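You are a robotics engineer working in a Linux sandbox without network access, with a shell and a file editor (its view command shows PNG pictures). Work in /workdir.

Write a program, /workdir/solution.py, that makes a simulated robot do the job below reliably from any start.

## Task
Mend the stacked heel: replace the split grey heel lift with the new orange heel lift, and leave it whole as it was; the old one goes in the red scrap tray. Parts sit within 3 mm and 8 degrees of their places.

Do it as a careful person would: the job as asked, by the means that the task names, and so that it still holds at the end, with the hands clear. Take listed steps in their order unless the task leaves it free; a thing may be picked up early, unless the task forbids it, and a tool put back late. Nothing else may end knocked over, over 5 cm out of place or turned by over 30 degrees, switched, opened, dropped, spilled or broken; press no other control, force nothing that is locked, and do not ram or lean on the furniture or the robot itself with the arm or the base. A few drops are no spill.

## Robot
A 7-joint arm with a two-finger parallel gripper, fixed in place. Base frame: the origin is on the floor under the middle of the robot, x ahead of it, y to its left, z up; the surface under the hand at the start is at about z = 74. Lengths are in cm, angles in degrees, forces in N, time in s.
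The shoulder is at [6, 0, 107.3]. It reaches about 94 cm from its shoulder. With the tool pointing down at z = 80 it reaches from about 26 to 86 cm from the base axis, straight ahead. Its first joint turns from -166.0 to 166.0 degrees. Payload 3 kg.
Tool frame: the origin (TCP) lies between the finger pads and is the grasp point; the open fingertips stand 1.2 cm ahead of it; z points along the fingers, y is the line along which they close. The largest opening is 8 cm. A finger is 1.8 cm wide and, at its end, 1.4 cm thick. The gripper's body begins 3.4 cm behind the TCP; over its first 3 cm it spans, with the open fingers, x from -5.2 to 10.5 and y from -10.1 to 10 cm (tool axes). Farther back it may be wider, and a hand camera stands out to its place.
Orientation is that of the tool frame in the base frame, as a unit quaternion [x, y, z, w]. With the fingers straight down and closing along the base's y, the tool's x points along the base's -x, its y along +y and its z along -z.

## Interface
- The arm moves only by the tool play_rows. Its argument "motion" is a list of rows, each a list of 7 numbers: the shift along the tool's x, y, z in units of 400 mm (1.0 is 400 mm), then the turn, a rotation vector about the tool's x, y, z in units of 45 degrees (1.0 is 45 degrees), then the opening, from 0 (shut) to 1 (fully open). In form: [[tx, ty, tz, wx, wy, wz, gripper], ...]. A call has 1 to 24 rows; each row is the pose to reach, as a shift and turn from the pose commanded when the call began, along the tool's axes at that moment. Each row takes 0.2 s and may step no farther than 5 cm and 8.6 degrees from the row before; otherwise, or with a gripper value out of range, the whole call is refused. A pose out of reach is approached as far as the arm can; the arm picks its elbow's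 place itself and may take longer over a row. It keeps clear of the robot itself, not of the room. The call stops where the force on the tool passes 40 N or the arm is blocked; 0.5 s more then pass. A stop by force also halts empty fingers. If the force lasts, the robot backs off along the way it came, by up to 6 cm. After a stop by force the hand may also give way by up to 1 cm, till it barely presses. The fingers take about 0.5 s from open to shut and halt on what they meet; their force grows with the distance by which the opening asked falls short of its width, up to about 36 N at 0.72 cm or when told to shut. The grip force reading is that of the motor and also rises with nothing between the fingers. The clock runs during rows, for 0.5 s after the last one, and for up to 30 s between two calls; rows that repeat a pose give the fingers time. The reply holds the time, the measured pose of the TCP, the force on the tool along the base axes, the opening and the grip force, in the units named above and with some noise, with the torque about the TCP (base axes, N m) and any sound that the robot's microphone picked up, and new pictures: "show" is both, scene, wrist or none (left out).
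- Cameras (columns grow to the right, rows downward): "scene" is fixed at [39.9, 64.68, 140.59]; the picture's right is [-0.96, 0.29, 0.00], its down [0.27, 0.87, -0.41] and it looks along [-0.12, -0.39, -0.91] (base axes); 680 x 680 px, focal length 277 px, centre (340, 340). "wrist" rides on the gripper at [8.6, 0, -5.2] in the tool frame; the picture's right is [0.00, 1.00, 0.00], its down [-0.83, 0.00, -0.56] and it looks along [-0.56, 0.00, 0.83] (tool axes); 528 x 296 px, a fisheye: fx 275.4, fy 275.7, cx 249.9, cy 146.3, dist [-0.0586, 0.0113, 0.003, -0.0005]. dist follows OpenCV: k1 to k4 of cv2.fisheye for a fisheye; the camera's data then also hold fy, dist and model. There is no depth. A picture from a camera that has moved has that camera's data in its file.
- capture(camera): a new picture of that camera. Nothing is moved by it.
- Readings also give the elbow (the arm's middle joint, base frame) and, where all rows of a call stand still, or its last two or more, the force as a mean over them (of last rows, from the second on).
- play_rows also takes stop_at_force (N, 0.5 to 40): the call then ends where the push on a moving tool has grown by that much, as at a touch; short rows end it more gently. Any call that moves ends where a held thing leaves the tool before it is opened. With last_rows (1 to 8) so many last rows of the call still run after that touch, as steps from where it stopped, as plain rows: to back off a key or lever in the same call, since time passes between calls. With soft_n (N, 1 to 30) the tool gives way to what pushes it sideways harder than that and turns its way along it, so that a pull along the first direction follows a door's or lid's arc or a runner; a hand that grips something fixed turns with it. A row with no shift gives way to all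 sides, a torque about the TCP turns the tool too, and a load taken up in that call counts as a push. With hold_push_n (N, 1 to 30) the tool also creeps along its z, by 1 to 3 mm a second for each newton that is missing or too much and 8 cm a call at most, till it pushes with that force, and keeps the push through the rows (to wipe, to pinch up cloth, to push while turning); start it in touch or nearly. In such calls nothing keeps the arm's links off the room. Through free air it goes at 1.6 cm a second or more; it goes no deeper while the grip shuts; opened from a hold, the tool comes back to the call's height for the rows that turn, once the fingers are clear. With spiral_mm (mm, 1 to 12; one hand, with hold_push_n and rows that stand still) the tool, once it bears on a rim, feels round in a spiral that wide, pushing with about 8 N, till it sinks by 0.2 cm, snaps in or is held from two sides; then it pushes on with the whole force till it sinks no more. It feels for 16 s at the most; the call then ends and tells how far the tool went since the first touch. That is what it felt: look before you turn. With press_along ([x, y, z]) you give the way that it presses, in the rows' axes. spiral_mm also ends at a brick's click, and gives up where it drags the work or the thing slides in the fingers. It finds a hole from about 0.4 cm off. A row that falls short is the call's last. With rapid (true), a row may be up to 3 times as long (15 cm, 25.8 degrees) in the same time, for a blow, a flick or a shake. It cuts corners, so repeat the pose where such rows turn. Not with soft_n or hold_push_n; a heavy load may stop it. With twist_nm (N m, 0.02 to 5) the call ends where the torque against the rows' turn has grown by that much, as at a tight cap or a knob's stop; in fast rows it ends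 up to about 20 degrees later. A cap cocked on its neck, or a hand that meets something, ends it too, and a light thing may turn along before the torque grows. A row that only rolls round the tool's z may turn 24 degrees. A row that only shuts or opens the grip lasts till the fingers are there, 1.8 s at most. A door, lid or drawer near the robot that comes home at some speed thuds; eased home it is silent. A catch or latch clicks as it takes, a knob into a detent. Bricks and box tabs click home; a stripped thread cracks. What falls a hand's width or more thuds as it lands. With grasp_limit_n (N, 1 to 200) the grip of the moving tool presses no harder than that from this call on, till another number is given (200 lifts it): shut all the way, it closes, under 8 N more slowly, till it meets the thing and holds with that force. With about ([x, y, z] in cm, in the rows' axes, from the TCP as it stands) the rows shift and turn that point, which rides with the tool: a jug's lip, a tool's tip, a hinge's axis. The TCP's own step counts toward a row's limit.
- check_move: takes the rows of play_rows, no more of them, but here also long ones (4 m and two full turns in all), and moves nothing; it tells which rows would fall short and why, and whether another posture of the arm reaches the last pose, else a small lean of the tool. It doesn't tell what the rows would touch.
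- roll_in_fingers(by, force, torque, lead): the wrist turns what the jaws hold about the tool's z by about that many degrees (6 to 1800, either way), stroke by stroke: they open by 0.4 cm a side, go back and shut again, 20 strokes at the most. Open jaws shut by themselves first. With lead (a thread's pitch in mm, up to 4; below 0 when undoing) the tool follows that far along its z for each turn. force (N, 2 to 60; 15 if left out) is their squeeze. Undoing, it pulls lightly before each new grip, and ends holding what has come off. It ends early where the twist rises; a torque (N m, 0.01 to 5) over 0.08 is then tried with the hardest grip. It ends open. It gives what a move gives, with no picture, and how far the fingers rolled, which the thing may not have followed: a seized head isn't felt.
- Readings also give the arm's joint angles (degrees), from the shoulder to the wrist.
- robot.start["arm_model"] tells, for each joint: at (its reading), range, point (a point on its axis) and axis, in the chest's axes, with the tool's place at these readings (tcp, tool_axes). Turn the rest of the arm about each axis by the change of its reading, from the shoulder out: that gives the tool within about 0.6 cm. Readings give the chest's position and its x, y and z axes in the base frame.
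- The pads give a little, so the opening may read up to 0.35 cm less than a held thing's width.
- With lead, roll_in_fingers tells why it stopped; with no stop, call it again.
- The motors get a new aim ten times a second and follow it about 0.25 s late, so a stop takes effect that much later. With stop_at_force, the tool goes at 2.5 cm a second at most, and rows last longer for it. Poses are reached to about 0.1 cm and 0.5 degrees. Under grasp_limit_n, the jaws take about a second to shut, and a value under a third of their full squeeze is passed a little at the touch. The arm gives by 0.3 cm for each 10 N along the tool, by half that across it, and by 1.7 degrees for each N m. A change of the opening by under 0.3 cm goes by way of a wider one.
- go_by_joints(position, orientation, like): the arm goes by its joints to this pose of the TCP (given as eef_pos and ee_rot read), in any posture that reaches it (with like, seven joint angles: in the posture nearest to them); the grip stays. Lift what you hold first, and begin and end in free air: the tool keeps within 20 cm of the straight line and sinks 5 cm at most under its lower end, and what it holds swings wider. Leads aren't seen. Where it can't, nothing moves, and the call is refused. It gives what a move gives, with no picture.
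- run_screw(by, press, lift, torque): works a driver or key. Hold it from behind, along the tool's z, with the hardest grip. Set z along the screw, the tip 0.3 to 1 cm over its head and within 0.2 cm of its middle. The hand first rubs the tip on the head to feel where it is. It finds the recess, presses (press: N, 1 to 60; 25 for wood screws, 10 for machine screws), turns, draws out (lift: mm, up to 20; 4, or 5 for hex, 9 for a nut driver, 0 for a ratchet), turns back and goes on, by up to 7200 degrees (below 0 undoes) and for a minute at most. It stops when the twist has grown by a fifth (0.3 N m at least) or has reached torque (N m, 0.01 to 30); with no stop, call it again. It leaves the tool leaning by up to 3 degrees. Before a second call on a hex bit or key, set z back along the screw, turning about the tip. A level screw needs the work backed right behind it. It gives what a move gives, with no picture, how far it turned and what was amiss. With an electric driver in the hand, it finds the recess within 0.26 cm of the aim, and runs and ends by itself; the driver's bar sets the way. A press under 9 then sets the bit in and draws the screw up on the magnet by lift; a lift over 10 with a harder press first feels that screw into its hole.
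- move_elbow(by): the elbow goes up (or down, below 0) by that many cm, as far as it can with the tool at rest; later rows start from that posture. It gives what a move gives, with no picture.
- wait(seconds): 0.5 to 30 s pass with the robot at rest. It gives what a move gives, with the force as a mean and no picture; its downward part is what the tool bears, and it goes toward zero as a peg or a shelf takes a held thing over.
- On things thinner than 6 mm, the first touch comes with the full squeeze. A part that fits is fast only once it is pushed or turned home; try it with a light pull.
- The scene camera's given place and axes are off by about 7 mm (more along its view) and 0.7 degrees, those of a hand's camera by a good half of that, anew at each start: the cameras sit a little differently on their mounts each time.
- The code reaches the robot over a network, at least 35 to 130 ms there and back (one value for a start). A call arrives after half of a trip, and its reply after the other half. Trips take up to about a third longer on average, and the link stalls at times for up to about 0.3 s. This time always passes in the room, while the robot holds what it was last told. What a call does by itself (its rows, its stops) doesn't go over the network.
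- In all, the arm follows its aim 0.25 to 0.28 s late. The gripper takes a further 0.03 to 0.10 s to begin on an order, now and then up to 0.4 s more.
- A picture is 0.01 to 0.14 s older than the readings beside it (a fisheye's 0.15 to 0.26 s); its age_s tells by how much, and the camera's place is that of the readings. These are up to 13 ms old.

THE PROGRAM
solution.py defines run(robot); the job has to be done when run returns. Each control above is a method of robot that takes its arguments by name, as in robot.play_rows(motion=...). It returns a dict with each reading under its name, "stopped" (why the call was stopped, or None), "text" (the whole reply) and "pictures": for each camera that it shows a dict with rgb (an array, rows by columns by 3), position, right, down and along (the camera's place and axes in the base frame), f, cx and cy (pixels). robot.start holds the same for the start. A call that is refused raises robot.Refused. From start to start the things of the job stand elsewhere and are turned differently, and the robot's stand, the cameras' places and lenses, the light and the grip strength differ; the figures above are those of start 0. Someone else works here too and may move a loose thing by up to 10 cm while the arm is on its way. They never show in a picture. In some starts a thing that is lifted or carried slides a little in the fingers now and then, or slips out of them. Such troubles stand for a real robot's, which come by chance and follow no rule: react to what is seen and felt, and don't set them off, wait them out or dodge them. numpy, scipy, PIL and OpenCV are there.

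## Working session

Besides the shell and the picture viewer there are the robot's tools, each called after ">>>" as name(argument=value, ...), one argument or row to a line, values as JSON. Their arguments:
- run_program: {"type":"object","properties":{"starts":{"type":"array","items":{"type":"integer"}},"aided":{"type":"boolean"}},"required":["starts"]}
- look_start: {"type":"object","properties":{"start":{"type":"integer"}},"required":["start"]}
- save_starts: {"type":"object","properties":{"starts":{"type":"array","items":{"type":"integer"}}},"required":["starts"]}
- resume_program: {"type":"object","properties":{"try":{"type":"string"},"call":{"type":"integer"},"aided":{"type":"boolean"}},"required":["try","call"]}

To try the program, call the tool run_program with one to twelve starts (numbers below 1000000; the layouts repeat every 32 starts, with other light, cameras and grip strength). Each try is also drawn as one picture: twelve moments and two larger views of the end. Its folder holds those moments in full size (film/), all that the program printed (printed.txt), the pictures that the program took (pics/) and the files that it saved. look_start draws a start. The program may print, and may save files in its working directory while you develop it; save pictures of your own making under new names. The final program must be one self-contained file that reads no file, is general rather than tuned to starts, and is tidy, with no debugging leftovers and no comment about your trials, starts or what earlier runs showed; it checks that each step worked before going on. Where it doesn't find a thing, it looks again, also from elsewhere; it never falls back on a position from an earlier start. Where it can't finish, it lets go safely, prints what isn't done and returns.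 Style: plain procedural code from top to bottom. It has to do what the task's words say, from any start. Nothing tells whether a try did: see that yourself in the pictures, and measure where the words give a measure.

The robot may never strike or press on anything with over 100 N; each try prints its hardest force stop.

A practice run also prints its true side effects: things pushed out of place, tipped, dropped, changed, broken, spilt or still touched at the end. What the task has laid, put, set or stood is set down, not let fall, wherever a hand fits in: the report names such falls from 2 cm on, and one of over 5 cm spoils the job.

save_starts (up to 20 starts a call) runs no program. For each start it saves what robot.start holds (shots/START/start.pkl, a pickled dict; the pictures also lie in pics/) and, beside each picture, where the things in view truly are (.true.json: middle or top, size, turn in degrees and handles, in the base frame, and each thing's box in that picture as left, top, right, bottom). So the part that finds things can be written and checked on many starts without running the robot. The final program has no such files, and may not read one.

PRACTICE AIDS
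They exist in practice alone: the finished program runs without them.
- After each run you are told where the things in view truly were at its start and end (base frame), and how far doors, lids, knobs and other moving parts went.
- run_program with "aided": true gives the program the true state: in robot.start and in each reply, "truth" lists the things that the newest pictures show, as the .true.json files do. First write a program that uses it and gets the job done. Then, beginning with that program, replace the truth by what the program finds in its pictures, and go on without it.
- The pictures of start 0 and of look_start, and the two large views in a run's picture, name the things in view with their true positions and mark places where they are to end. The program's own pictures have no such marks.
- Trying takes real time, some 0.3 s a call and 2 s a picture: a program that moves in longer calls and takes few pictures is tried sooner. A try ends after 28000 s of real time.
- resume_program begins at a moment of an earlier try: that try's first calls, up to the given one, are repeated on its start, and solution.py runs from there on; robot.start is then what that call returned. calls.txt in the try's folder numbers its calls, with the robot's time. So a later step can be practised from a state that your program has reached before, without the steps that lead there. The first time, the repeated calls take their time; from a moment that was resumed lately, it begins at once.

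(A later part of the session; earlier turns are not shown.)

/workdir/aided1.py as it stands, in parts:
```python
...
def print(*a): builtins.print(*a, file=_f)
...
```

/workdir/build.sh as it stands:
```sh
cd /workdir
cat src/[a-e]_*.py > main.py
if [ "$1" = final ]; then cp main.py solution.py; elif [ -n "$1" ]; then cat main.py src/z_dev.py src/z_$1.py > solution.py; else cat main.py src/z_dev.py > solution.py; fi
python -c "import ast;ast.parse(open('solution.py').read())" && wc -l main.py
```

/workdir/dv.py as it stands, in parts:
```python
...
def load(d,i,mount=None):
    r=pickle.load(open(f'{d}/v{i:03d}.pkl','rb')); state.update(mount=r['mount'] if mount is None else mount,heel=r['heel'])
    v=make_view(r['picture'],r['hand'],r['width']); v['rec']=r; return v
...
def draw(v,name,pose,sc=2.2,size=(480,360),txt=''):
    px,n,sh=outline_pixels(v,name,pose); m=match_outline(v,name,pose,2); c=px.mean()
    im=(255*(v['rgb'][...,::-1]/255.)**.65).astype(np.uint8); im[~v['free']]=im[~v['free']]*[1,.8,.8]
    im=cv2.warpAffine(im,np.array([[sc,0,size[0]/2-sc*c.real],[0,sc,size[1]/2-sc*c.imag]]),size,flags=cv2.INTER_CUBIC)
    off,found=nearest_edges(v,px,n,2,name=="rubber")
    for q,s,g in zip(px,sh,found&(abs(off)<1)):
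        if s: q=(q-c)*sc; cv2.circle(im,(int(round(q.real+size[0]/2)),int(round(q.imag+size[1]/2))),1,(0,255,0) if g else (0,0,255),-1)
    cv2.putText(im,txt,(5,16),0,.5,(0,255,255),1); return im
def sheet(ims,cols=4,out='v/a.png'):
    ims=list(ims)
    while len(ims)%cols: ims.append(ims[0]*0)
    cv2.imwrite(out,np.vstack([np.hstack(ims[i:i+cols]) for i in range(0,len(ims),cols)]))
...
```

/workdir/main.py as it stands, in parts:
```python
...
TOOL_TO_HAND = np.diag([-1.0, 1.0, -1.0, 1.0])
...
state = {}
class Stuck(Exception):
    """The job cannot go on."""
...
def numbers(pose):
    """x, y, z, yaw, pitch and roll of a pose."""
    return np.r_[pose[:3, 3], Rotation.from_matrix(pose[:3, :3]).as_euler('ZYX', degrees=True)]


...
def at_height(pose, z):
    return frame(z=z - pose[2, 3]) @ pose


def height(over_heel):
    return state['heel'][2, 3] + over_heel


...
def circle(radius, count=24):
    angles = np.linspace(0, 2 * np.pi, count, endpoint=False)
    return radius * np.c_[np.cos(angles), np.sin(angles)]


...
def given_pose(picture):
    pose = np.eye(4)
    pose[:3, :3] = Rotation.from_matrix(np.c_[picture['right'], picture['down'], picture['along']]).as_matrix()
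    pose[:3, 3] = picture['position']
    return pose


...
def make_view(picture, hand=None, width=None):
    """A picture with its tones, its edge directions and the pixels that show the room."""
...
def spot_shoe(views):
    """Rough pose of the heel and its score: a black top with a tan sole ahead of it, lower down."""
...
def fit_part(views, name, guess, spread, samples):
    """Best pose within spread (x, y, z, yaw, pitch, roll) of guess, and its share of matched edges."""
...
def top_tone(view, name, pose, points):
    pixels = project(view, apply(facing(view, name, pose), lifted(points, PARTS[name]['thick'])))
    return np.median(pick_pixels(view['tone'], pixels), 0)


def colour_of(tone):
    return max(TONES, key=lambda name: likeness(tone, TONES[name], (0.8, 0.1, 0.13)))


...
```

View /workdir/v/a.png

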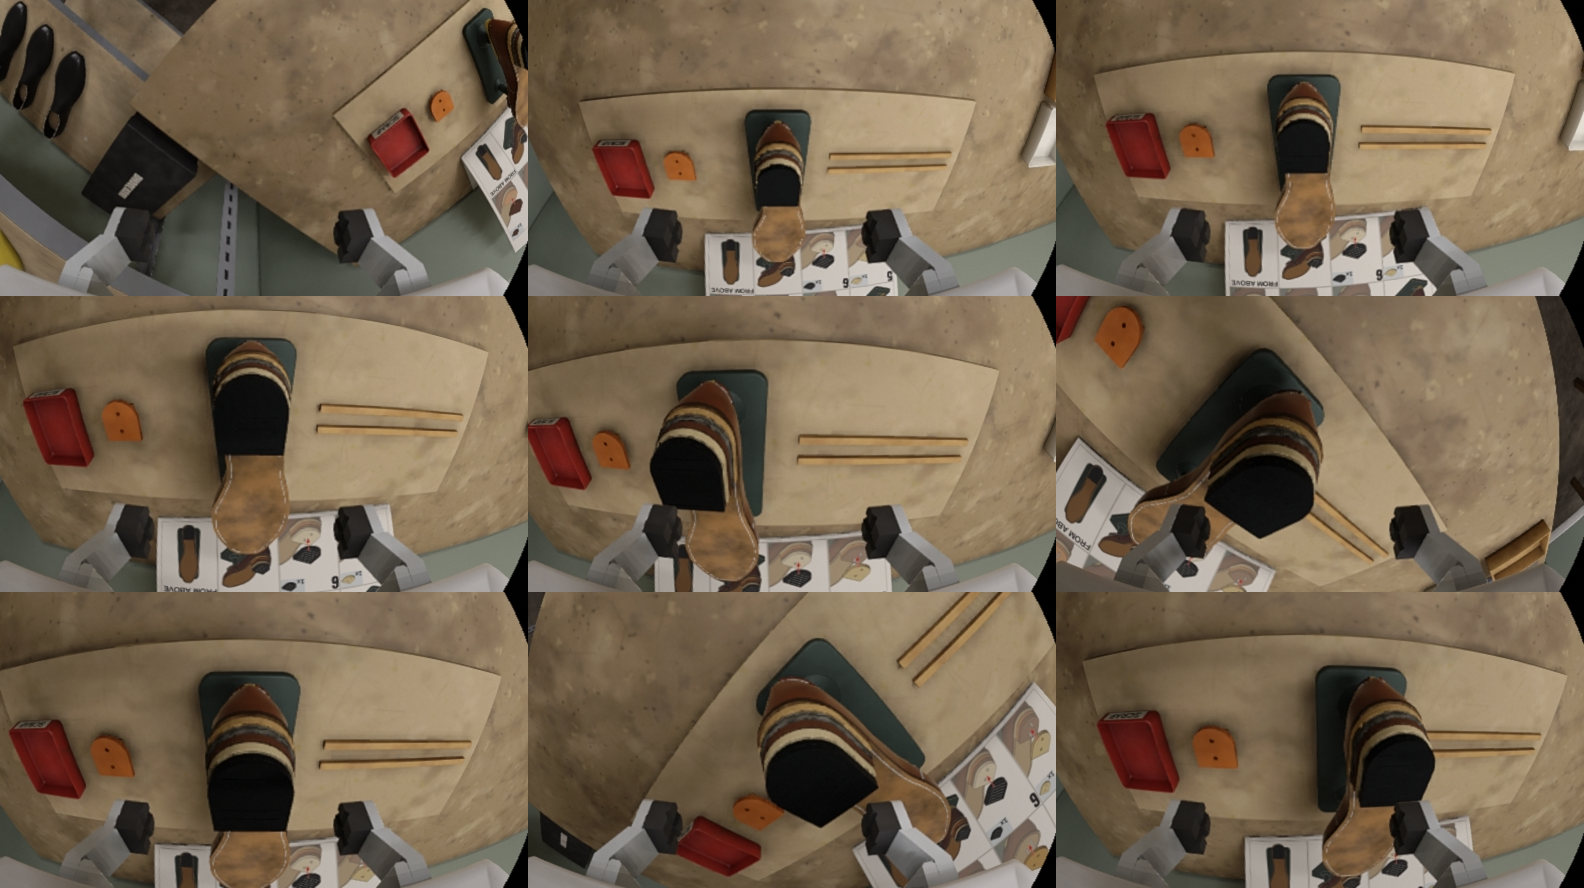

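```bash
cd /workdir && cat > rp.py <<'EOF'
from dv import *
import json
def pic(f):
    j=json.load(open(f[:-3]+'json')); j['rgb']=cv2.imread(f)[...,::-1].copy(); return j
def nominal():
    m=np.eye(4); m[:3,:3]=Rotation.from_matrix(np.c_[[0,1,0],[-.826,0,-.564],[-.564,0,.826]]).as_matrix(); m[:3,3]=[8.6,0,-5.2]
    return TOOL_TO_HAND@m
def views(d,width=8):
    state['mount']=nominal()
    return [make_view(p,given_pose(p)@inv(state['mount']),width) for p in map(pic,sorted(glob.glob(d+'/pics/*wrist.png')))]
if __name__=='__main__':
    V=views('runs/019_start107'); heel,s=spot_shoe([V[1]]); print(numbers(heel),s); state['heel']=heel
    spread=(2.5,2.5,1,15,0,0); first=True; ims=[]
    for v in V[2:]:
        p,sh=fit_part([v],'rubber',heel,spread,4000); t=top_tone(v,'rubber',p,circle(2.))
        print(numbers(p),'%.2f'%sh,colour_of(t),t); ims.append(draw(v,'rubber',p,size=(360,280),sc=2))
        if sh>.55 and colour_of(t)=='rubber' and first: heel,spread,first=at_height(p,height(0)),(1.6,1.6,1,6,1,1),False
    sheet(ims)
EOF
python rp.py
```

```text
[40.2  45.   88.85 45.    0.    0.  ] 0.5823071
[40.5  45.52 88.75 43.76  0.    0.  ] 0.66 rubber [-1.52 -0.14 -0.24]
[40.77 45.9  87.97 44.65  0.2  -0.02] 0.91 rubber [-1.64 -0.15 -0.24]
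[40.8  45.97 87.8  44.74  0.03  0.03] 0.91 rubber [-1.91 -0.14 -0.24]
[40.8  46.12 87.99 44.21  0.39  0.08] 0.91 rubber [-1.62 -0.14 -0.23]
[40.79 45.99 87.81 44.65  0.03 -0.06] 0.95 rubber [-1.8  -0.15 -0.23]
[40.56 45.79 87.77 44.95  0.18  0.1 ] 1.00 rubber [-1.7  -0.18 -0.25]
[40.8  46.   87.78 44.63  0.04 -0.07] 0.88 rubber [-1.46 -0.16 -0.26]
```

View /workdir/v/a.png

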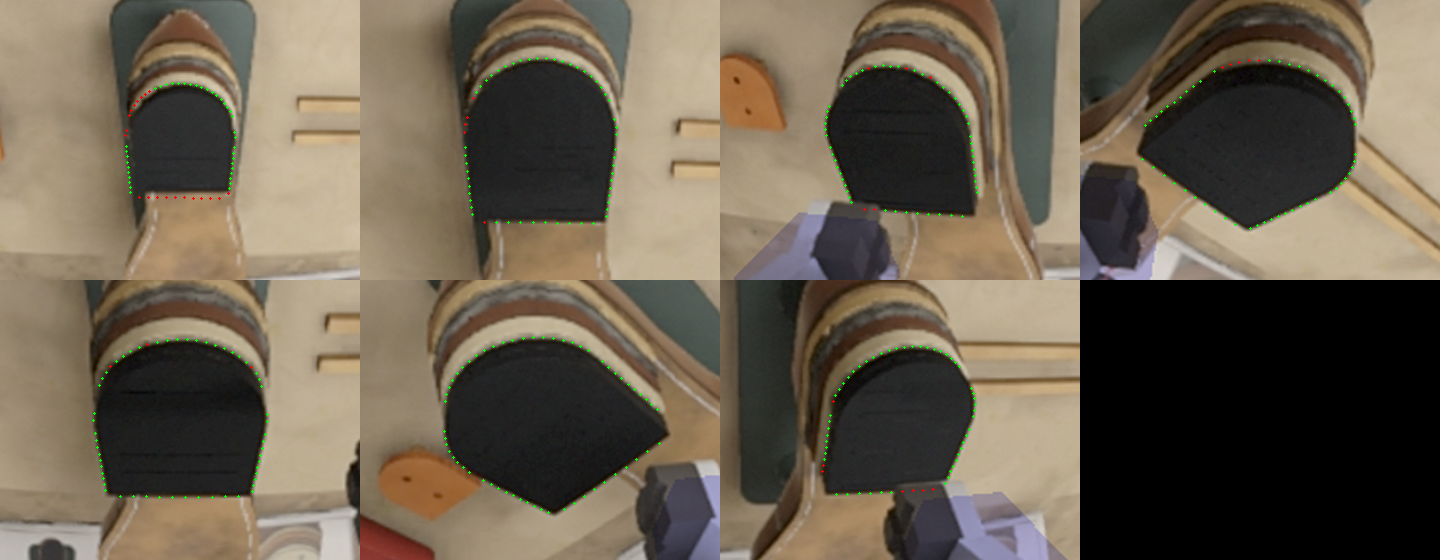

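```bash
cd /workdir && cat > src/z_heel.py <<'EOF'


def find_tray(*views): raise Stuck('practice: heel only')
EOF
sh build.sh heel
```

```text
1159 main.py
```

>>> run_program(
  starts=[107],
  aided=true,
)

```text
start 107: the program ran to its end; ended at 46 s after 24 calls; force stops 0; side effects: none; picture: runs/020_start107/film.png
truly, at the start (base frame, cm): beige heel lift middle [40.4, 46.1, 86.3], turned 45.0 degrees; new orange heel lift middle [58.1, 39.8, 76.0], turned 45.0 degrees; brown heel lift middle [40.5, 46.2, 87.7], turned 45.0 degrees; cream heel lift middle [40.5, 46.2, 88.4], turned 45.0 degrees; rubber top piece middle [40.6, 46.2, 89.3], turned 45.0 degrees; split grey heel lift middle [40.5, 46.1, 87.0], turned 45.0 degrees; scrap top [67.3, 32.0, 75.3], turned -45.0 degrees
truly, at the end (base frame, cm): beige heel lift middle [40.4, 46.1, 86.3], turned 45.0 degrees; new orange heel lift middle [58.1, 39.8, 76.0], turned 45.0 degrees; brown heel lift middle [40.5, 46.2, 87.7], turned 45.0 degrees; cream heel lift middle [40.5, 46.2, 88.4], turned 45.0 degrees; rubber top piece middle [40.6, 46.2, 89.3], turned 45.0 degrees; split grey heel lift middle [40.5, 46.1, 87.0], turned 45.0 degrees; scrap top [67.3, 32.0, 75.3], turned -45.0 degrees; heeling stand middle [46.8, 52.5, 82.1], turned 45.0 degrees; heel board middle [46.8, 52.5, 74.8], turned -45.0 degrees; red scrap tray middle [67.3, 32.0, 76.3], turned -45.0 degrees; heel leaflet middle [62.6, 75.8, 87.3], turned -41.0 degrees
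Stopped: practice: heel only. Not done: take off the rubber, cream and brown parts; scrap the grey lift; stack the orange, brown and cream lifts; put the rubber on and press it home.
```

```bash
cd /workdir && sed 's/  */ /g' runs/020_start107/log.txt | cut -c1-170; tail -qn1 runs/01[678]*/log.txt | sed 's/.*mount//' | tr -d '[]' | awk '{printf "%s %s %s | ", $1,$2,$3} END{print ""}'
```

```text
 0.0 find_heel
 0.0 spot_shoe (v0 v1) -> ([41.4 46.2 88.85 45. 0. 0. ] 0.67)
 7.6 spot_shoe (v2) -> ([-1.7 0. 0. 0. 0. 0. ] 0.59)
 7.6 measure_heel
 13.0 fit v3 rubber [ 1.1 0.19 -1.04 0.79 0. 0. ] 0.81 rubber [-1.52 -0.16 -0.25] err [ 0.06 -0.38 -1.04 0.79] 0
 16.0 fit v4 rubber [ 1.09 0.25 -1.05 -0.24 0.02 0.02] 0.82 rubber [-1.58 -0.15 -0.25] err [ 0.05 -0.32 -1.05 -0.24] 0
 18.8 fit v5 rubber [ 1.09 0.24 -1.05 -0.3 0.03 0.08] 0.91 rubber [-2.01 -0.15 -0.23] err [ 0.05 -0.32 -1.05 -0.3 ] 0
 22.6 fit v6 rubber [ 1.26 0.2 -0.85 0.28 0.26 0.28] 0.93 rubber [-1.7 -0.14 -0.23] err [ 0.22 -0.37 -0.85 0.28] 0
 26.5 fit v7 rubber [ 1.15 0.24 -1.02 -0.34 0.07 -0.11] 0.98 rubber [-1.83 -0.15 -0.24] err [ 0.11 -0.33 -1.02 -0.34] 0
 30.4 fit v8 rubber [ 0.82 0.34 -1.04 -0.17 0.11 0.13] 1.00 rubber [-1.65 -0.16 -0.25] err [-0.22 -0.23 -1.04 -0.17] 0
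 34.3 fit v9 rubber [ 1.12 0.23 -1.02 -0.62 0.22 -0.08] 0.83 rubber [-1.42 -0.17 -0.25] err [ 0.08 -0.34 -1.02 -0.62] 0
 34.3 feel_top 4 1.50
 38.2 shut 0.01 [-0.01 -0.04 4.6 0.21 -0.02 -0.26] [0.0, -0.6, -0.2]
 42.1 lower touch left 2.27 [-0.02 0.09 2.84 0.1 -0.02 -0.26] [-0.9, -0.5, 1.1]
 44.3 feel_top -> 0.77
 44.3 stand_clear
 45.5 END real 77 s heel [40.53 46.19 88.91 44.93 0. 0. ] mount [ -8.82 0.26 6.19 90.23 -0.13 145.65]
-7.98 0.12 4.86 | -8.38 0.2 5.37 | -8.47 -0.31 4.96 | -9.12 0.07 5.32 | -8.31 -0.32 5.4 | -8.62 0.33 5.69 | -8.39 -0.06 5.08 | -8.77 -0.13 5.61 | -8.47 0.11 5.14 | -9. 0.21 6.12 | -8.3 0.11 5.25 | -8.38 -0.13 4.99 | -8.8 0.16 5.5 | -8.64 0.35 5.41 | -8.57 -0.23 5.83 | -8.76 0.2 4.85 | -8.91 -0.24 5.76 | -8.66 0.26 5.67 | -8.77 0.19 5.56 | -8.64 0.31 5.4 | -8.58 -0.25 5.79 | -8.71 0.41 5.61 | -8.51 -0.07 5.22 | -8.76 0.18 4.82 | -8.89 -0.2 5.74 | -8.7 0.24 5.68 | 
```

```bash
cd /workdir && ls && cat build.sh && wc -l src/*.py && cat ed.py && cat rp.py
```

```text
aided1.py
base.py
body.py
build.sh
col.py
dv.py
ed.py
fit0.py
fit1.py
geo.py
geo2.py
main.py
mont.py
pics
probe.py
refit.py
rp.py
runs
s2.py
shots
sol_019.py
solution.py
src
src_v3
start0
summ.py
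t1.py
t10.py
t11.py
t12.py
t13.py
t14.py
t15.py
t2.py
t3.py
t4.py
t5.py
t6.py
t7.py
t8.py
t9.py
ts.py
v
vis.py
cd /workdir
cat src/[a-e]_*.py > main.py
if [ "$1" = final ]; then cp main.py solution.py; elif [ -n "$1" ]; then cat main.py src/z_dev.py src/z_$1.py > solution.py; else cat main.py src/z_dev.py > solution.py; fi
python -c "import ast;ast.parse(open('solution.py').read())" && wc -l main.py
  126 src/a_head.py
  139 src/b_vision.py
  230 src/c_fit.py
  139 src/d_move.py
  525 src/e_job.py
   31 src/z_collect.py
   77 src/z_dev.py
   24 src/z_drop.py
    3 src/z_heel.py
   18 src/z_p1.py
   30 src/z_stand.py
 1342 total
import glob
def sub(a,b,n=1):
    hits=[(f,open(f).read()) for f in sorted(glob.glob('/workdir/src/*.py')) if 'z_dev' not in f]
    hits=[(f,s) for f,s in hits if a in s]
    assert sum(s.count(a) for f,s in hits)==n,(a,[(f,s.count(a)) for f,s in hits])
    for f,s in hits: open(f,'w').write(s.replace(a,b))
def func(name,new):
    import re
    for f in sorted(glob.glob('/workdir/src/[a-e]*.py')):
        s=open(f).read(); i=s.find('def '+name+'(')
        if i<0: continue
        m=re.search(r'\n\n\n(?=\S)|\n*\Z',s[i:]); j=i+m.start()
        open(f,'w').write(s[:i]+new.strip('\n')+s[j:] if new else s[:i]+s[i+m.end():]); return
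    raise KeyError(name)
from dv import *
import json
def pic(f):
    j=json.load(open(f[:-3]+'json')); j['rgb']=cv2.imread(f)[...,::-1].copy(); return j
def nominal():
    m=np.eye(4); m[:3,:3]=Rotation.from_matrix(np.c_[[0,1,0],[-.826,0,-.564],[-.564,0,.826]]).as_matrix(); m[:3,3]=[8.6,0,-5.2]
    return TOOL_TO_HAND@m
def views(d,width=8):
    state['mount']=nominal()
    return [make_view(p,given_pose(p)@inv(state['mount']),width) for p in map(pic,sorted(glob.glob(d+'/pics/*wrist.png')))]
if __name__=='__main__':
    V=views('runs/019_start107'); heel,s=spot_shoe([V[1]]); print(numbers(heel),s); state['heel']=heel
    spread=(2.5,2.5,1,15,0,0); first=True; ims=[]
    for v in V[2:]:
        p,sh=fit_part([v],'rubber',heel,spread,4000); t=top_tone(v,'rubber',p,circle(2.))
        print(numbers(p),'%.2f'%sh,colour_of(t),t); ims.append(draw(v,'rubber',p,size=(360,280),sc=2))
        if sh>.55 and colour_of(t)=='rubber' and first: heel,spread,first=at_height(p,height(0)),(1.6,1.6,1,6,1,1),False
    sheet(ims)
```

```bash
cd /workdir && cat src/a_head.py src/b_vision.py
```

```text
"""Mend a stacked heel: unstack it, scrap the split grey lift, restack it with the orange one.

Lengths are in cm and angles in degrees; poses are 4 x 4 matrices in the base frame.
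A part's frame lies on its lower face between its two holes, x towards its flat front, z up.
The heel's frame is that of the rubber top piece in its place.
The hand's frame is the tool's, turned so that x points away from the camera and z up the fingers.
A grasp is the hand's pose in the part's frame.
"""
from itertools import chain

import cv2
import numpy as np
from numpy.linalg import inv, norm
from scipy.ndimage import gaussian_filter, gaussian_filter1d, map_coordinates
from scipy.optimize import linprog
from scipy.spatial.transform import Rotation

# Each part's outline and the height of its seat in the heel's frame.
PARTS = {
    'rubber': dict(back=-2.67, front=2.85, half=2.35, thick=0.87, seat=0.0),
    'cream': dict(back=-2.79, front=2.89, half=2.475, thick=0.68, seat=-0.7),
    'brown': dict(back=-2.91, front=2.89, half=2.6, thick=0.68, seat=-1.4),
    'grey': dict(back=-3.03, front=2.89, half=2.72, thick=0.68, seat=-2.1),
    'orange': dict(back=-3.03, front=2.89, half=2.72, thick=0.68, seat=-2.1),
}
HOLES, HOLE_RADIUS = np.array([[-1.3, 0.0], [1.3, 0.0]]), 0.28
TRAY_HALF, TRAY_RIM, TRAY_FLOOR = (5.0, 6.0), 2.8, 0.4

# Colours against the bench's wood: log brightness, log red over green, log green over blue.
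TONES = {
    'rubber': (-1.6, -0.14, -0.23), 'cream': (0.4, -0.045, 0.0), 'brown': (-0.6, 0.27, 0.1),
    'grey': (-0.3, -0.09, -0.13), 'orange': (-0.2, 0.4, 0.5), 'beige': (0.0, 0.07, 0.17),
    'sole': (-0.2, 0.12, 0.12), 'tray': (-0.7, 0.9, -0.1),
}
BACKDROP = {'bench': (0.0, 0.0, 0.0), 'stand': (-1.0, -0.28, -0.16), 'leaflet': (0.5, -0.13, -0.22)}
UNSEEN = np.float32(9)

# The shoe on its stand and board, in the heel's frame: heights, and boxes as x0, y0, x1, y1, top.
PIN_TIPS, SOLE, BOARD, BENCH = 0.4, -2.8, -13.95, -14.85
SHOE = [(-3.3, -1.6, 3.0, 1.6, 0.9), (-2.4, -2.9, 3.0, 2.9, 0.9),
        (3.0, -2.9, 9.0, 2.9, SOLE), (9.0, -3.9, 21.3, 3.9, SOLE)]
FIXTURE = SHOE + [
    (-2.2, -4.5, 19.5, 4.5, BOARD + 1.3),
    (5.7, 8.4, 6.7, 34.0, BOARD + 0.8), (8.5, 8.4, 9.6, 34.0, BOARD + 0.8),
    (5.7, -19.0, 6.8, -15.0, BOARD + 0.8), (8.5, -19.0, 9.6, -15.0, BOARD + 0.8),
    (-5.3, -36.0, 22.8, 36.0, BOARD), (-99.0, -99.0, 99.0, 99.0, BENCH),
    (26.0, -30.0, 99.0, 30.0, -8.0), (31.0, -30.0, 99.0, 30.0, 15.0),      # the leaflet behind it
]

BENCH_Z = 74.0                              # in the base frame, to begin the search with
SHOULDER = np.array([6.0, 0.0])
TOOL_TO_HAND = np.diag([-1.0, 1.0, -1.0, 1.0])
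FINGERTIP = 1.2
CARRY, CRUISE = 2.9, 4.5                    # heights of the hand over the heel, laden and empty
GRIP_FORCE = 25

state = {}


class Stuck(Exception):
    """The job cannot go on."""


class Slipped(Exception):
    """The held part has left the fingers."""


# ---------------------------------------------------------------- poses

def frames(rows):
    poses = np.tile(np.eye(4), (len(rows), 1, 1))
    poses[:, :3, :3] = Rotation.from_euler('ZYX', rows[:, 3:], degrees=True).as_matrix()
    poses[:, :3, 3] = rows[:, :3]
    return poses


def frame(x=0.0, y=0.0, z=0.0, yaw=0.0, pitch=0.0, roll=0.0):
    return frames(np.array([[x, y, z, yaw, pitch, roll]], float))[0]


def numbers(pose):
    """x, y, z, yaw, pitch and roll of a pose."""
    return np.r_[pose[:3, 3], Rotation.from_matrix(pose[:3, :3]).as_euler('ZYX', degrees=True)]


def apply(pose, points):
    return points @ np.swapaxes(pose[..., :3, :3], -1, -2) + pose[..., None, :3, 3]


def level(pose):
    return frame(*numbers(pose)[:4])


def at_height(pose, z):
    return frame(z=z - pose[2, 3]) @ pose


def height(over_heel):
    return state['heel'][2, 3] + over_heel


def apart(a, b):
    return norm(a[:2, 3] - b[:2, 3])


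def angle_between(a, b):
    return np.degrees(Rotation.from_matrix(a[:3, :3].T @ b[:3, :3]).magnitude())


def best_of(*fits):
    return max(fits, key=lambda fit: fit[1])


def lattice(xs, ys, zs):
    return np.array([[x, y, z] for x in xs for y in ys for z in zs], float)


def circle(radius, count=24):
    angles = np.linspace(0, 2 * np.pi, count, endpoint=False)
    return radius * np.c_[np.cos(angles), np.sin(angles)]


def lifted(points, z):
    return np.c_[points, np.full(len(points), z)]


# ---------------------------------------------------------------- pictures

def given_pose(picture):
    pose = np.eye(4)
    pose[:3, :3] = Rotation.from_matrix(np.c_[picture['right'], picture['down'], picture['along']]).as_matrix()
    pose[:3, 3] = picture['position']
    return pose


def camera_pose(view):
    return view['hand'] @ state['mount'] if 'hand' in view else given_pose(view)


def to_pixels(view, points):
    """Pixels of points given in the camera's frame."""
    x, y, z = np.moveaxis(points, -1, 0)
    if view.get('model') == 'fisheye':
        radius = np.hypot(x, y) + 1e-9
        angle = np.minimum(np.arctan2(radius, z), 1.5)
        scale = angle * np.polyval([*view['dist'][::-1], 1.0], angle ** 2) / radius
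    else:
        scale = 1 / np.maximum(z, 1e-3)
    return np.stack([view['f'] * x * scale + view['cx'], view.get('fy', view['f']) * y * scale + view['cy']], -1)


def project(view, points):
    return to_pixels(view, apply(inv(camera_pose(view)), points))


def pick_pixels(image, pixels):
    """The image's values at these pixels; its border stands for all that lies outside."""
    column = np.clip(np.rint(pixels[..., 0]), 0, image.shape[1] - 1).astype(int)
    row = np.clip(np.rint(pixels[..., 1]), 0, image.shape[0] - 1).astype(int)
    return image[row, column]


def cover(view, points):
    """Mask of the pixels that the convex hull of these points covers."""
    mask = np.zeros(view['rgb'].shape[:2], np.uint8)
    cv2.fillConvexPoly(mask, cv2.convexHull(np.rint(project(view, points)).astype(np.int32)), 1)
    return mask > 0


def tones(rgb):
    """Log brightness, red over green and green over blue, each relative to the picture's median."""
    log = np.log(cv2.GaussianBlur(rgb.astype(np.float32), (0, 0), 0.7) + 8)
    tone = np.dstack([log.mean(2), log[..., 0] - log[..., 1], log[..., 1] - log[..., 2]])
    return tone - np.median(tone, (0, 1))


def likeness(tone, wanted, spread):
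    return np.exp(-0.5 * (((tone - wanted) / spread) ** 2).sum(-1))


def belief(tone, name):
    """How likely each tone is to be that thing's rather than another's."""
    tone = np.maximum(tone, (TONES['rubber'][0], -np.inf, -np.inf))
    alike = {key: likeness(tone, wanted, (0.25, 0.05, 0.07)) for key, wanted in {**TONES, **BACKDROP}.items()}
    return (alike[name] / (sum(alike.values()) + 1e-3)).astype(np.float32)


def make_view(picture, hand=None, width=None):
    """A picture with its tones, its edge directions and the pixels that show the room."""
    view = dict(picture, tone=tones(picture['rgb']))
    smooth = cv2.GaussianBlur(np.sqrt(picture['rgb'].astype(np.float32)), (0, 0), 1.0)
    slope = (cv2.Sobel(smooth, -1, 1, 0) + 1j * cv2.Sobel(smooth, -1, 0, 1)) / 8
    doubled = (slope ** 2).sum(2)
    doubled /= abs(doubled) + 0.03
    view['edges'] = gaussian_filter(doubled, 1.5)
    view['brightening'] = gaussian_filter(slope.mean(2), 1.2)
    free = np.zeros(doubled.shape, bool)
    free[3:-3, 3:-3] = True
    if hand is not None:
        view['hand'] = hand
        rows, columns = np.indices(free.shape)
        free &= np.hypot(columns - view['cx'], rows - view['cy']) < 1.04 * view['f']
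        for side in (-1, 1):
            tip = lattice((-0.95, 0.7), side * (width / 2 + np.array([-0.1, 1.7])), [-FINGERTIP])
            root = lattice((-1.3, 1.3), side * (width / 2 + np.array([-0.1, 3.0])), [2.5])
            free &= ~cover(view, apply(hand, np.vstack([tip, root])))
    view['free'] = free
    return view


def plane_points(plane, half, cell):
    """A square grid on a plane; columns run along its x and rows along its y."""
    steps = np.arange(-round(half / cell), round(half / cell) + 1) * cell
    x, y = np.meshgrid(steps, steps)
    return apply(plane, np.dstack([x, y, 0 * x]))


def tones_on(view, points, cell):
    """Tones on a grid, relative to the bench round about; far from every tone where unseen."""
    pixels = project(view, points)
    tone = pick_pixels(view['tone'], pixels)
    steps = np.float32([40, 200, 200])
    around = cv2.medianBlur(np.clip(tone * steps + 128.5, 0, 255).astype(np.uint8), 2 * int(15 / cell) + 1)
    return np.where(pick_pixels(view['free'], pixels)[..., None], tone - (around - np.float32(128)) / steps, UNSEEN)


def patch_mean(image, corners, yaw, cell):
    """For each cell, the image's mean over a polygon laid there at this yaw."""
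    corners = np.array(corners, float) @ frame(yaw=yaw)[:2, :2].T / cell
    size = int(abs(corners).max()) + 2
    kernel = np.zeros((2 * size + 1, 2 * size + 1), np.float32)
    cv2.fillPoly(kernel, [np.rint((corners + size) * 16).astype(np.int32)], 1.0, shift=4)
    return cv2.filter2D(image, -1, kernel / kernel.sum(), borderType=cv2.BORDER_CONSTANT)


def spot_score(image, cell):
    """How well a part-sized spot stands out from what lies round it."""
    inner, middle, outer = (patch_mean(image, circle(r), 0, cell) for r in (2.0, 3.6, 4.8))
    return inner - (outer * 4.8 ** 2 - middle * 3.6 ** 2) / (4.8 ** 2 - 3.6 ** 2)


def spot_shoe(views):
    """Rough pose of the heel and its score: a black top with a tan sole ahead of it, lower down."""
    cell, heel_z = 0.6, BENCH_Z - BENCH
    grid = plane_points(frame(*SHOULDER, heel_z), 90, cell)
    top, sole, bench = np.zeros((3, *grid.shape[:2]), np.float32)
    for view in views:
        high, low = (tones_on(view, grid + [0, 0, z], cell) for z in (PARTS['rubber']['thick'], SOLE))
        top += likeness(high, TONES['rubber'], (0.6, 0.12, 0.16))
        sole += likeness(low, TONES['sole'], (0.4, 0.07, 0.09))
        bench += likeness(low, (0, 0, 0), (0.4, 0.05, 0.08))
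    top = np.maximum(spot_score(top, cell), 0) * (abs(norm(grid[..., :2] - SHOULDER, axis=2) - 60) < 25)
    tread = [(6, 2), (14, 3.2), (19.5, 1.5), (19.5, -1.5), (14, -3.2), (6, -2)]
    strip = np.array([(5, 5), (20, 5), (20, 9), (5, 9)])
    best = (None, 0.0)
    for yaw in range(-180, 180, 5):
        inside = patch_mean(sole - bench, tread, yaw, cell)
        beside = sum(patch_mean(bench - sole, strip * [1, side], yaw, cell) for side in (-1, 1))
        score = np.cbrt(top * np.maximum(inside, 0) * np.maximum(beside / 2, 0))
        index = np.unravel_index(score.argmax(), score.shape)
        if score[index] > best[1]:
            best = (frame(*grid[index], yaw), score[index])
    return best
```

```bash
cd /workdir && cat src/c_fit.py src/d_move.py
```

```text
def spot_tray(view):
    """Pose of the tray's foot, x along its short side, or None: a red rim with nothing red round it."""
    cell = 0.3
    grid = plane_points(at_height(level(view['hand']), height(BOARD + TRAY_RIM)), 45, cell)
    tone = tones_on(view, grid, cell)
    red = (tone[..., 1] - tone[..., 2] > 0.35).astype(np.float32)
    halves = [np.add(TRAY_HALF, margin) for margin in (-1.5, 0.0, 1.5)]
    areas, corners = np.prod(halves, 1), [(-1, -1), (1, -1), (1, 1), (-1, 1)]
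    best = (None, 0.45)
    for yaw in range(0, 180, 3):
        sums = [area * patch_mean(red, half * corners, yaw, cell) for half, area in zip(halves, areas)]
        score = (sums[1] - sums[0]) / (areas[1] - areas[0]) - (sums[2] - sums[1]) / (areas[2] - areas[1])
        index = np.unravel_index(score.argmax(), score.shape)
        best = best_of(best, (frame(*grid[index][:2], height(BOARD), numbers(view['hand'])[3] + yaw), score[index]))
    return best[0]


# ---------------------------------------------------------------- fitting a part's outline

def rim(name):
    """Points round a part's rim and their outward normals."""
    part = PARTS[name]
    half, hub, front = part['half'], part['back'] + part['half'], part['front']
    angles = np.linspace(-np.pi / 2, np.pi / 2, 30)[1:-1]
    steps = np.linspace(0, 1, 12)[1:-1]
    arc = np.c_[-np.cos(angles), np.sin(angles)]
    points = [half * arc + [hub, 0], np.c_[front + 0 * steps, 0.96 * half * (2 * steps - 1)]]
    points += [np.c_[hub + (front - hub) * steps, side * half * (1 - 0.04 * steps)] for side in (-1, 1)]
    return np.vstack(points), np.vstack([arc, np.repeat([[1, 0], [0.03, -1], [0.03, 1]], len(steps), 0)])


def outline(name):
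    """Points on a part's edges, their outward normals and their kind (0 top, 1 bottom, 2 hole)."""
    (points, normals), thick = rim(name), PARTS[name]['thick']
    edges = [(lifted(points, thick), normals, 0), (lifted(points, 0.0), normals, 1)]
    if name != 'rubber':
        edges += [(lifted(hole + circle(HOLE_RADIUS, 8), thick), -circle(1, 8), 2) for hole in HOLES]
    points, normals, kinds = zip(*edges)
    return np.vstack(points), lifted(np.vstack(normals), 0.0), np.repeat(kinds, [len(p) for p in points])


def facing(view, name, poses):
    """The same poses, turned over where the camera sees the lower face; both faces have one outline."""
    thick = PARTS[name]['thick']
    below = (inv(poses) @ camera_pose(view))[..., 2, 3] < thick / 2
    return np.where(below[..., None, None], poses @ frame(z=thick, roll=180), poses)


def outline_pixels(view, name, poses):
    """The outline at each pose: pixels and normals as complex numbers, and which points show."""
    points, normals, kinds = outline(name)
    in_camera = inv(camera_pose(view)) @ facing(view, name, poses)
    pixels = to_pixels(view, apply(in_camera, points))
    along = (to_pixels(view, apply(in_camera, points + 0.01 * np.cross([0, 0, 1], normals))) - pixels) @ [1, 1j]
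    to_eye = inv(in_camera)[..., None, :3, 3] - points
    side_wall = (to_eye * normals).sum(-1) / (to_eye ** 2).sum(-1) * view['f'] * PARTS[name]['thick']
    top_shows = (side_wall < 0.3) | ((side_wall > 4) & (name != 'rubber'))
    shows = np.choose(kinds, [top_shows, side_wall >= 0.3, True]) & pick_pixels(view['free'], pixels)
    return pixels @ [1, 1j], np.exp(1j * np.angle(1j * along)), shows


def nearest_edges(view, pixels, normals, reach, black):
    """Offset along each normal to the strongest edge within reach, and whether there is one."""
    offsets = np.arange(-reach - 2, reach + 2.01, 0.25)
    line = pixels[:, None] + normals[:, None] * (offsets + 1j * np.array([-1, 0, 1])[:, None, None])
    profile = np.stack([map_coordinates(channel, [line.imag, line.real], float, order=1, mode='nearest').mean(0)
                        for channel in np.moveaxis(view['rgb'], 2, 0)], -1)
    slope = 4 * gaussian_filter1d(profile, 3, axis=1, order=1)
    slope = slope.mean(2) * 0.7 if black else norm(slope, axis=2)
    peak = (slope * (abs(offsets) <= reach)).argmax(1)
    before, here, after = (slope[np.arange(len(peak)), peak + k] for k in (-1, 0, 1))
    fine = np.clip(0.5 * (before - after) / (before - 2 * here + after - 1e-9), -1, 1)
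    return offsets[peak] + 0.25 * fine, (here >= before) & (here >= after) & (here > 2)


def match_outline(view, name, pose, reach):
    """The picture's edges near the outline, and the share of the outline that lies right on one."""
    pixels, normals, shows = outline_pixels(view, name, pose)
    offsets, found = nearest_edges(view, pixels, normals, reach, name == 'rubber')
    used = shows & found
    share = (used & (abs(offsets) < 1.0)).sum() / max(shows.sum(), 30)
    return dict(edge=(pixels + offsets * normals)[used], normal=normals[used], used=used, share=share)


def misfits(matches, name, pose):
    """Distances in pixels from the outline at this pose to the edges matched in each view."""
    points, distances = outline(name)[0], []
    for view, match in matches:
        pixels = project(view, apply(facing(view, name, pose), points[match['used']])) @ [1, 1j]
        distances.append(((pixels - match['edge']) / match['normal']).real)
    return np.concatenate(distances)


def adjust(errors, guess, spread, outlier):
    """A robust least-squares step on errors in pixels; spread is the prior's, round zero."""
    first = errors(guess)
    slopes = np.stack([(errors(guess + step) - first) * 1e3 for step in np.diag(spread * 1e-3)], 1)
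    change = np.zeros(len(guess))
    for _ in range(10):
        weights = 1 / (1 + ((first + slopes @ change) / outlier) ** 2)
        change = -np.linalg.solve(slopes.T @ (weights[:, None] * slopes) + np.eye(len(guess)),
                                  slopes.T @ (weights * first) + guess / np.maximum(spread, 1e-9))
    return guess + change * spread


def agreement(view, name, poses):
    """For each pose, how well the picture's edges run along the outline, with the part's colour inside."""
    if name not in view:
        down, right = np.gradient(gaussian_filter(belief(view['tone'], name), 2.0))
        view[name] = right + 1j * down
    pixels, normals, shows = outline_pixels(view, name, poses)
    pixels = np.stack([pixels.real, pixels.imag], -1)
    agrees = -np.tanh((pick_pixels(view[name], pixels) / normals).real / 0.1)
    if name == 'rubber':
        agrees += np.tanh((pick_pixels(view['brightening'], pixels) / normals).real / 0.6)
    else:
        agrees += (pick_pixels(view['edges'], pixels) / normals ** 2).real
    return (agrees * shows).sum(1) / np.maximum(shows.sum(1), 30)


def fit_part(views, name, guess, spread, samples):
    """Best pose within spread (x, y, z, yaw, pitch, roll) of guess, and its share of matched edges."""
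    spread = np.array(spread, float)
    random = np.random.default_rng(0)
    shifts = random.uniform(-1, 1, (samples, 6)) * spread
    for scale in (0.25, 0.15, 0.08, 0.04, 0.0):
        score = sum(agreement(view, name, guess @ frames(shifts)) for view in views)
        best = shifts[np.argsort(-score)[:20]]
        jitter = random.normal(0, scale, (400, 6)) * np.minimum(spread, [2, 2, 2, 30, 30, 30])
        shifts = np.vstack([best, np.clip(np.repeat(best, 20, 0) + jitter, -spread, spread)])
    fits = []
    for shift in (best[0], np.zeros(6)):
        for reach in (4, 3, 3, 2, 2):
            matches = [(view, match_outline(view, name, guess @ frame(*shift), reach)) for view in views]
            shift = adjust(lambda x: misfits(matches, name, guess @ frame(*x)), shift, spread / 2, reach / 4)
        pose = guess @ frame(*shift)
        fits.append((pose, np.mean([match_outline(view, name, pose, 2)['share'] for view in views])))
    return best_of(*fits)


def top_tone(view, name, pose, points):
    pixels = project(view, apply(facing(view, name, pose), lifted(points, PARTS[name]['thick'])))
    return np.median(pick_pixels(view['tone'], pixels), 0)


def colour_of(tone):
    return max(TONES, key=lambda name: likeness(tone, TONES[name], (0.8, 0.1, 0.13)))


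def see_part(views, name, guess, spread, samples=2000):
    """As fit_part, but with no share at all if the colour inside the outline is another thing's."""
    pose, share = fit_part(views, name, guess, spread, samples)
    return pose, share * (colour_of(top_tone(views[-1], name, pose, circle(2.0))) == name)


def see_standing(views, name, spot, yaws):
    """As see_part, for a part on its edge near a spot; its faces may be in shade, so its upper edge is judged."""
    stands = [frame(*spot[:2], height(BENCH + 3), yaw, 90) for yaw in yaws]
    pose, share = best_of(*(fit_part(views, name, stand, (1.2, 2.5, 2.0, 180, 17, 17), 6000) for stand in stands))
    points, normals = rim(name)
    upper = apply(pose, lifted(points[normals @ pose[2, :2] > 0.5], PARTS[name]['thick'] / 2))
    tone = np.median(pick_pixels(views[-1]['tone'], project(views[-1], upper)), 0)
    return facing(views[-1], name, pose), share * (colour_of(tone) == name)


def shows_holes(view, name, pose):
    """Whether both holes show as dark spots, as only the underside of the rubber has them."""
    middles, rings = (np.array([top_tone(view, name, pose, hole + circle(radius))[0] for hole in HOLES])
                      for radius in (0.1, 0.65))
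    return all(middles < rings - 0.2)


def stands_out(view, name, pose):
    """How far a part at this pose is of one colour and its surroundings of others; 0 if it hardly shows."""
    (points, normals), thick = rim(name), PARTS[name]['thick']
    inside, above, below = (project(view, apply(pose, lifted(ring, z))) for ring, z in
                            ((0.8 * points, thick), (points + 0.5 * normals, thick), (points + 0.5 * normals, 0.0)))
    eye = (inv(pose) @ camera_pose(view))[:3, 3]
    if eye[2] < 0.35 * norm(eye) or pick_pixels(view['free'], above).mean() < 0.7:
        return 0.0
    own = top_tone(view, name, pose, circle(2.0))
    inside, above, below = (likeness(pick_pixels(view['tone'], pixels), own, (0.22, 0.05, 0.07))
                            for pixels in (inside, above, below))
    return np.mean(inside - np.minimum(above, below))


def spot_lying(view, name):
    """Pose and score of the likeliest sighting of a part that lies on the bench or on the shoe."""
    cell, best = 0.4, (None, 0.0)
    for foot, near, far, half in ((BOARD, -35, 22, 42), (SOLE + 1, -3, 20, 3.5)):
        plane = state['heel'] @ frame(z=foot + PARTS[name]['thick'])
        grid = plane_points(plane, 45, cell)
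        x, y, _ = np.moveaxis(apply(inv(plane), grid), -1, 0)
        within = (near < x) & (x < far) & (abs(y) < half) & (norm(grid - camera_pose(view)[:3, 3], axis=2) < 55)
        score = spot_score(belief(tones_on(view, grid, cell), name), cell) * within
        for _ in range(3):
            index = np.unravel_index(score.argmax(), score.shape)
            if score[index] < 0.25 or best[1] > 0.6:
                break
            guess = frame(*grid[index][:2], height(foot))
            pose, share = see_part([view], name, guess, (1.5, 1.5, 1.2, 180, 0, 0), 6000)
            if 0 < share < 0.8:
                tilted = see_part([view], name, pose, (1.0, 1.0, 1.2, 12, 25, 25), 6000)
                pose, share = best_of((pose, share + 0.05), tilted)
            best = best_of(best, (pose, share * stands_out(view, name, pose)))
            score[norm(grid - grid[index], axis=2) < 3] = 0
    return best


def spot_standing(view, name):
    """Place and score of the likeliest sighting of a part on its edge, which shows as a bar of its colour."""
    cell, best = 0.25, (None, 0.0)
    plane = state['heel'] @ frame(z=BENCH + 5.2)
    grid = plane_points(plane, 42, cell)
    within = (apply(inv(plane), grid)[..., 0] < 22) & (norm(grid - camera_pose(view)[:3, 3], axis=2) < 38)
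    colour, yaws = belief(tones_on(view, grid, cell), name), range(0, 180, 15)
    bar = np.array([(-0.2, -1.5), (0.2, -1.5), (0.2, 1.5), (-0.2, 1.5)])
    middle, left, right = np.array([[patch_mean(colour, bar + [x, 0], yaw, cell) for yaw in yaws] for x in (0, -1, 1)])
    score = (middle - np.maximum(left, right)) * within
    for _ in range(3):
        turn, *index = np.unravel_index(score.argmax(), score.shape)
        if score.max() < max(best[1], 0.4):
            break
        spot = grid[tuple(index)]
        pose, share = see_standing([view], name, spot, [numbers(plane)[3] + yaws[turn]])
        best = best_of(best, (frame(*pose[:3, 3]), share * score.max()))
        score[:, norm(grid - spot, axis=2) < 4] = 0
    return best


# ---------------------------------------------------------------- moving

def note(reply):
    """Keep a reply's readings; raises Slipped if the held part is gone."""
    tool = np.eye(4)
    tool[:3, :3] = Rotation.from_quat(reply['ee_rot']).as_matrix()
    tool[:3, 3] = reply['eef_pos']
    state.update(hand=tool @ TOOL_TO_HAND, width=reply['width'])
    for line in reply['text'].splitlines():
        if line.startswith('heard') and ('snap' in line or 'pop' in line):
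            state['latched'] = line.rfind('snap') > line.rfind('pop')
    if state['held'] and (reply['width'] < 3.5 or 'left the tool' in (reply['stopped'] or '')):
        state.update(held=None, fell=True)
        raise Slipped
    return reply


def bearing(pose):
    x, y = pose[:2, 3] - SHOULDER
    return np.degrees(np.arctan2(y, x))


def heading(pose):
    """The hand's yaw from the arm's direction, unwrapped as the wrist can turn."""
    return (numbers(pose)[3] - bearing(pose) + 135) % 360 - 135


def row_to(goal):
    """Shift and turn from the hand's pose to goal as a row, turning the way round that the wrist can."""
    hand = state['hand']
    step = TOOL_TO_HAND @ inv(hand) @ goal @ TOOL_TO_HAND
    turn = Rotation.from_matrix(step[:3, :3]).as_rotvec(degrees=True)
    swivel = heading(goal) + bearing(goal) - heading(hand) - bearing(hand)
    if abs(swivel) > 120 and swivel * turn[2] > 0:
        turn *= 1 - 360 / norm(turn)
    return np.r_[step[:3, 3] / 40, turn / 45]


def play(rows, **options):
    motion = [[*map(float, row), state['opening']] for row in rows]
    return note(state['robot'].play_rows(motion=motion, **options))


def move(goal, step=None, **options):
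    """Go straight to goal, step cm a row; True if nothing stopped the hand."""
    step = step or (1.5 if state['held'] else 3.5)
    for _ in range(8):
        row = row_to(goal)
        count = int(max(norm(row[:3]) * 40 / step, norm(row[3:]) * 45 / 7.5)) + 1
        if play([row * (k + 1) / count for k in range(min(count, 24))], **options)['stopped']:
            return False
        if count <= 24:
            return True
    return False


def settle(goal):
    """Close in on a goal that is near; True on arrival."""
    for _ in range(4):
        if norm(goal[:3, 3] - state['hand'][:3, 3]) < 0.08 and angle_between(goal, state['hand']) < 0.8:
            break
        if not move(goal, stop_at_force=10):
            break
    return norm(goal[:3, 3] - state['hand'][:3, 3]) < 0.25


def lower(z, force=4, step=0.15, **options):
    """Go straight down to z or to a touch; True at a touch."""
    return not move(at_height(state['hand'], z), step, stop_at_force=force, **options)


def go_up(by, step=None):
    move(frame(z=by) @ state['hand'], step)


def travel(goal):
    """Go to goal over the top of everything on the bench; True on arrival."""
    z = height(CARRY if state['held'] else CRUISE)
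    if apart(goal, state['hand']) > 2.5 or angle_between(goal, state['hand']) > 15:
        if state['hand'][2, 3] < z - 0.3:
            go_up(z - state['hand'][2, 3])
        if goal[2, 3] < z - 0.3 and not move(at_height(goal, z)):
            return False
    if goal[2, 3] < state['hand'][2, 3] - 1 and clearance(goal, state['width']) < 1.5:
        return move(goal, 0.5, stop_at_force=6)
    return move(goal)


def reachable(goal):
    motion = [[*map(float, row_to(goal)), state['opening']]]
    return -105 < heading(goal) < 195 and 'fall short' not in state['robot'].check_move(motion=motion)['text']


def set_fingers(width, force=GRIP_FORCE):
    state['opening'] = float(np.clip(width / 8, 0, 1))
    play(np.zeros((2, 6)), grasp_limit_n=force)


def look():
    """A wrist picture from where the hand stands, once it is at rest."""
    picture = play(np.zeros((1, 6)), show='wrist')['pictures']['wrist']
    return make_view(picture, state['hand'], state['width'])


def known_things(but):
    """What stands on the bench, apart from the part called but, as frames with their boxes."""
    things = [(state['heel'], FIXTURE)]
    things += [(level(pose), [(-2.9, -2.6, 2.9, 2.6, PARTS[name]['thick'])])
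               for name, pose in state['places'].items() if name != but]
    if state['tray'] is not None:
        x, y = TRAY_HALF
        walls = ((-x, -y, 0.3 - x, y), (x - 0.3, -y, x, y), (-x, -y, x, 0.3 - y), (-x, y - 0.3, x, y))
        things.append((state['tray'], [(-x, -y, x, y, TRAY_FLOOR)] + [(*wall, TRAY_RIM) for wall in walls]))
    return things


def clearance(hands, width, but=None):
    """Least gap between the hand and what stands on the bench, apart from the part called but.

    The fingertips may come down right on to what is under them.
    """
    points = [lattice((-2.1, 2.1), np.linspace(-10.2, 10.2, 15), (3.5, 10)),
              lattice((3.7, 5.3), (-1.8, 0, 1.8), (3.5, 8)),
              lattice((-7.2, -8.2, -9.2, -10.3), (-1.7, -0.6, 0.6, 1.7), [4.1]), lattice([-11.2], (-1.7, 1.7), [6.3]),
              lattice((-3.2, 3.2), (-6, -9), [11]), lifted(circle(4.7, 12), 11), lifted(circle(5.5, 12), 19)]
    across = np.linspace(-0.9, 0.9, 7)
    for side in (-1, 1):
        points += [lattice(across, side * (width / 2 + np.linspace(0, 1.5, 6)), [0.45 - FINGERTIP]),
                   lattice(across, side * (width / 2 + np.array([1.8, 2.1])), [0.9]),
                   lattice((-0.9, 0.9), [side * (width / 2 + 2.7)], [2.2])]
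    points = apply(hands, np.vstack(points))
    return np.min([gap_to(apply(inv(pose), points), boxes) for pose, boxes in known_things(but)], 0)


def gap_to(points, boxes):
    x, y, z = np.moveaxis(points, -1, 0)
    return np.min([np.max([x0 - x, x - x1, y0 - y, y - y1, z - top], 0).min(-1) for x0, y0, x1, y1, top in boxes], 0)
```

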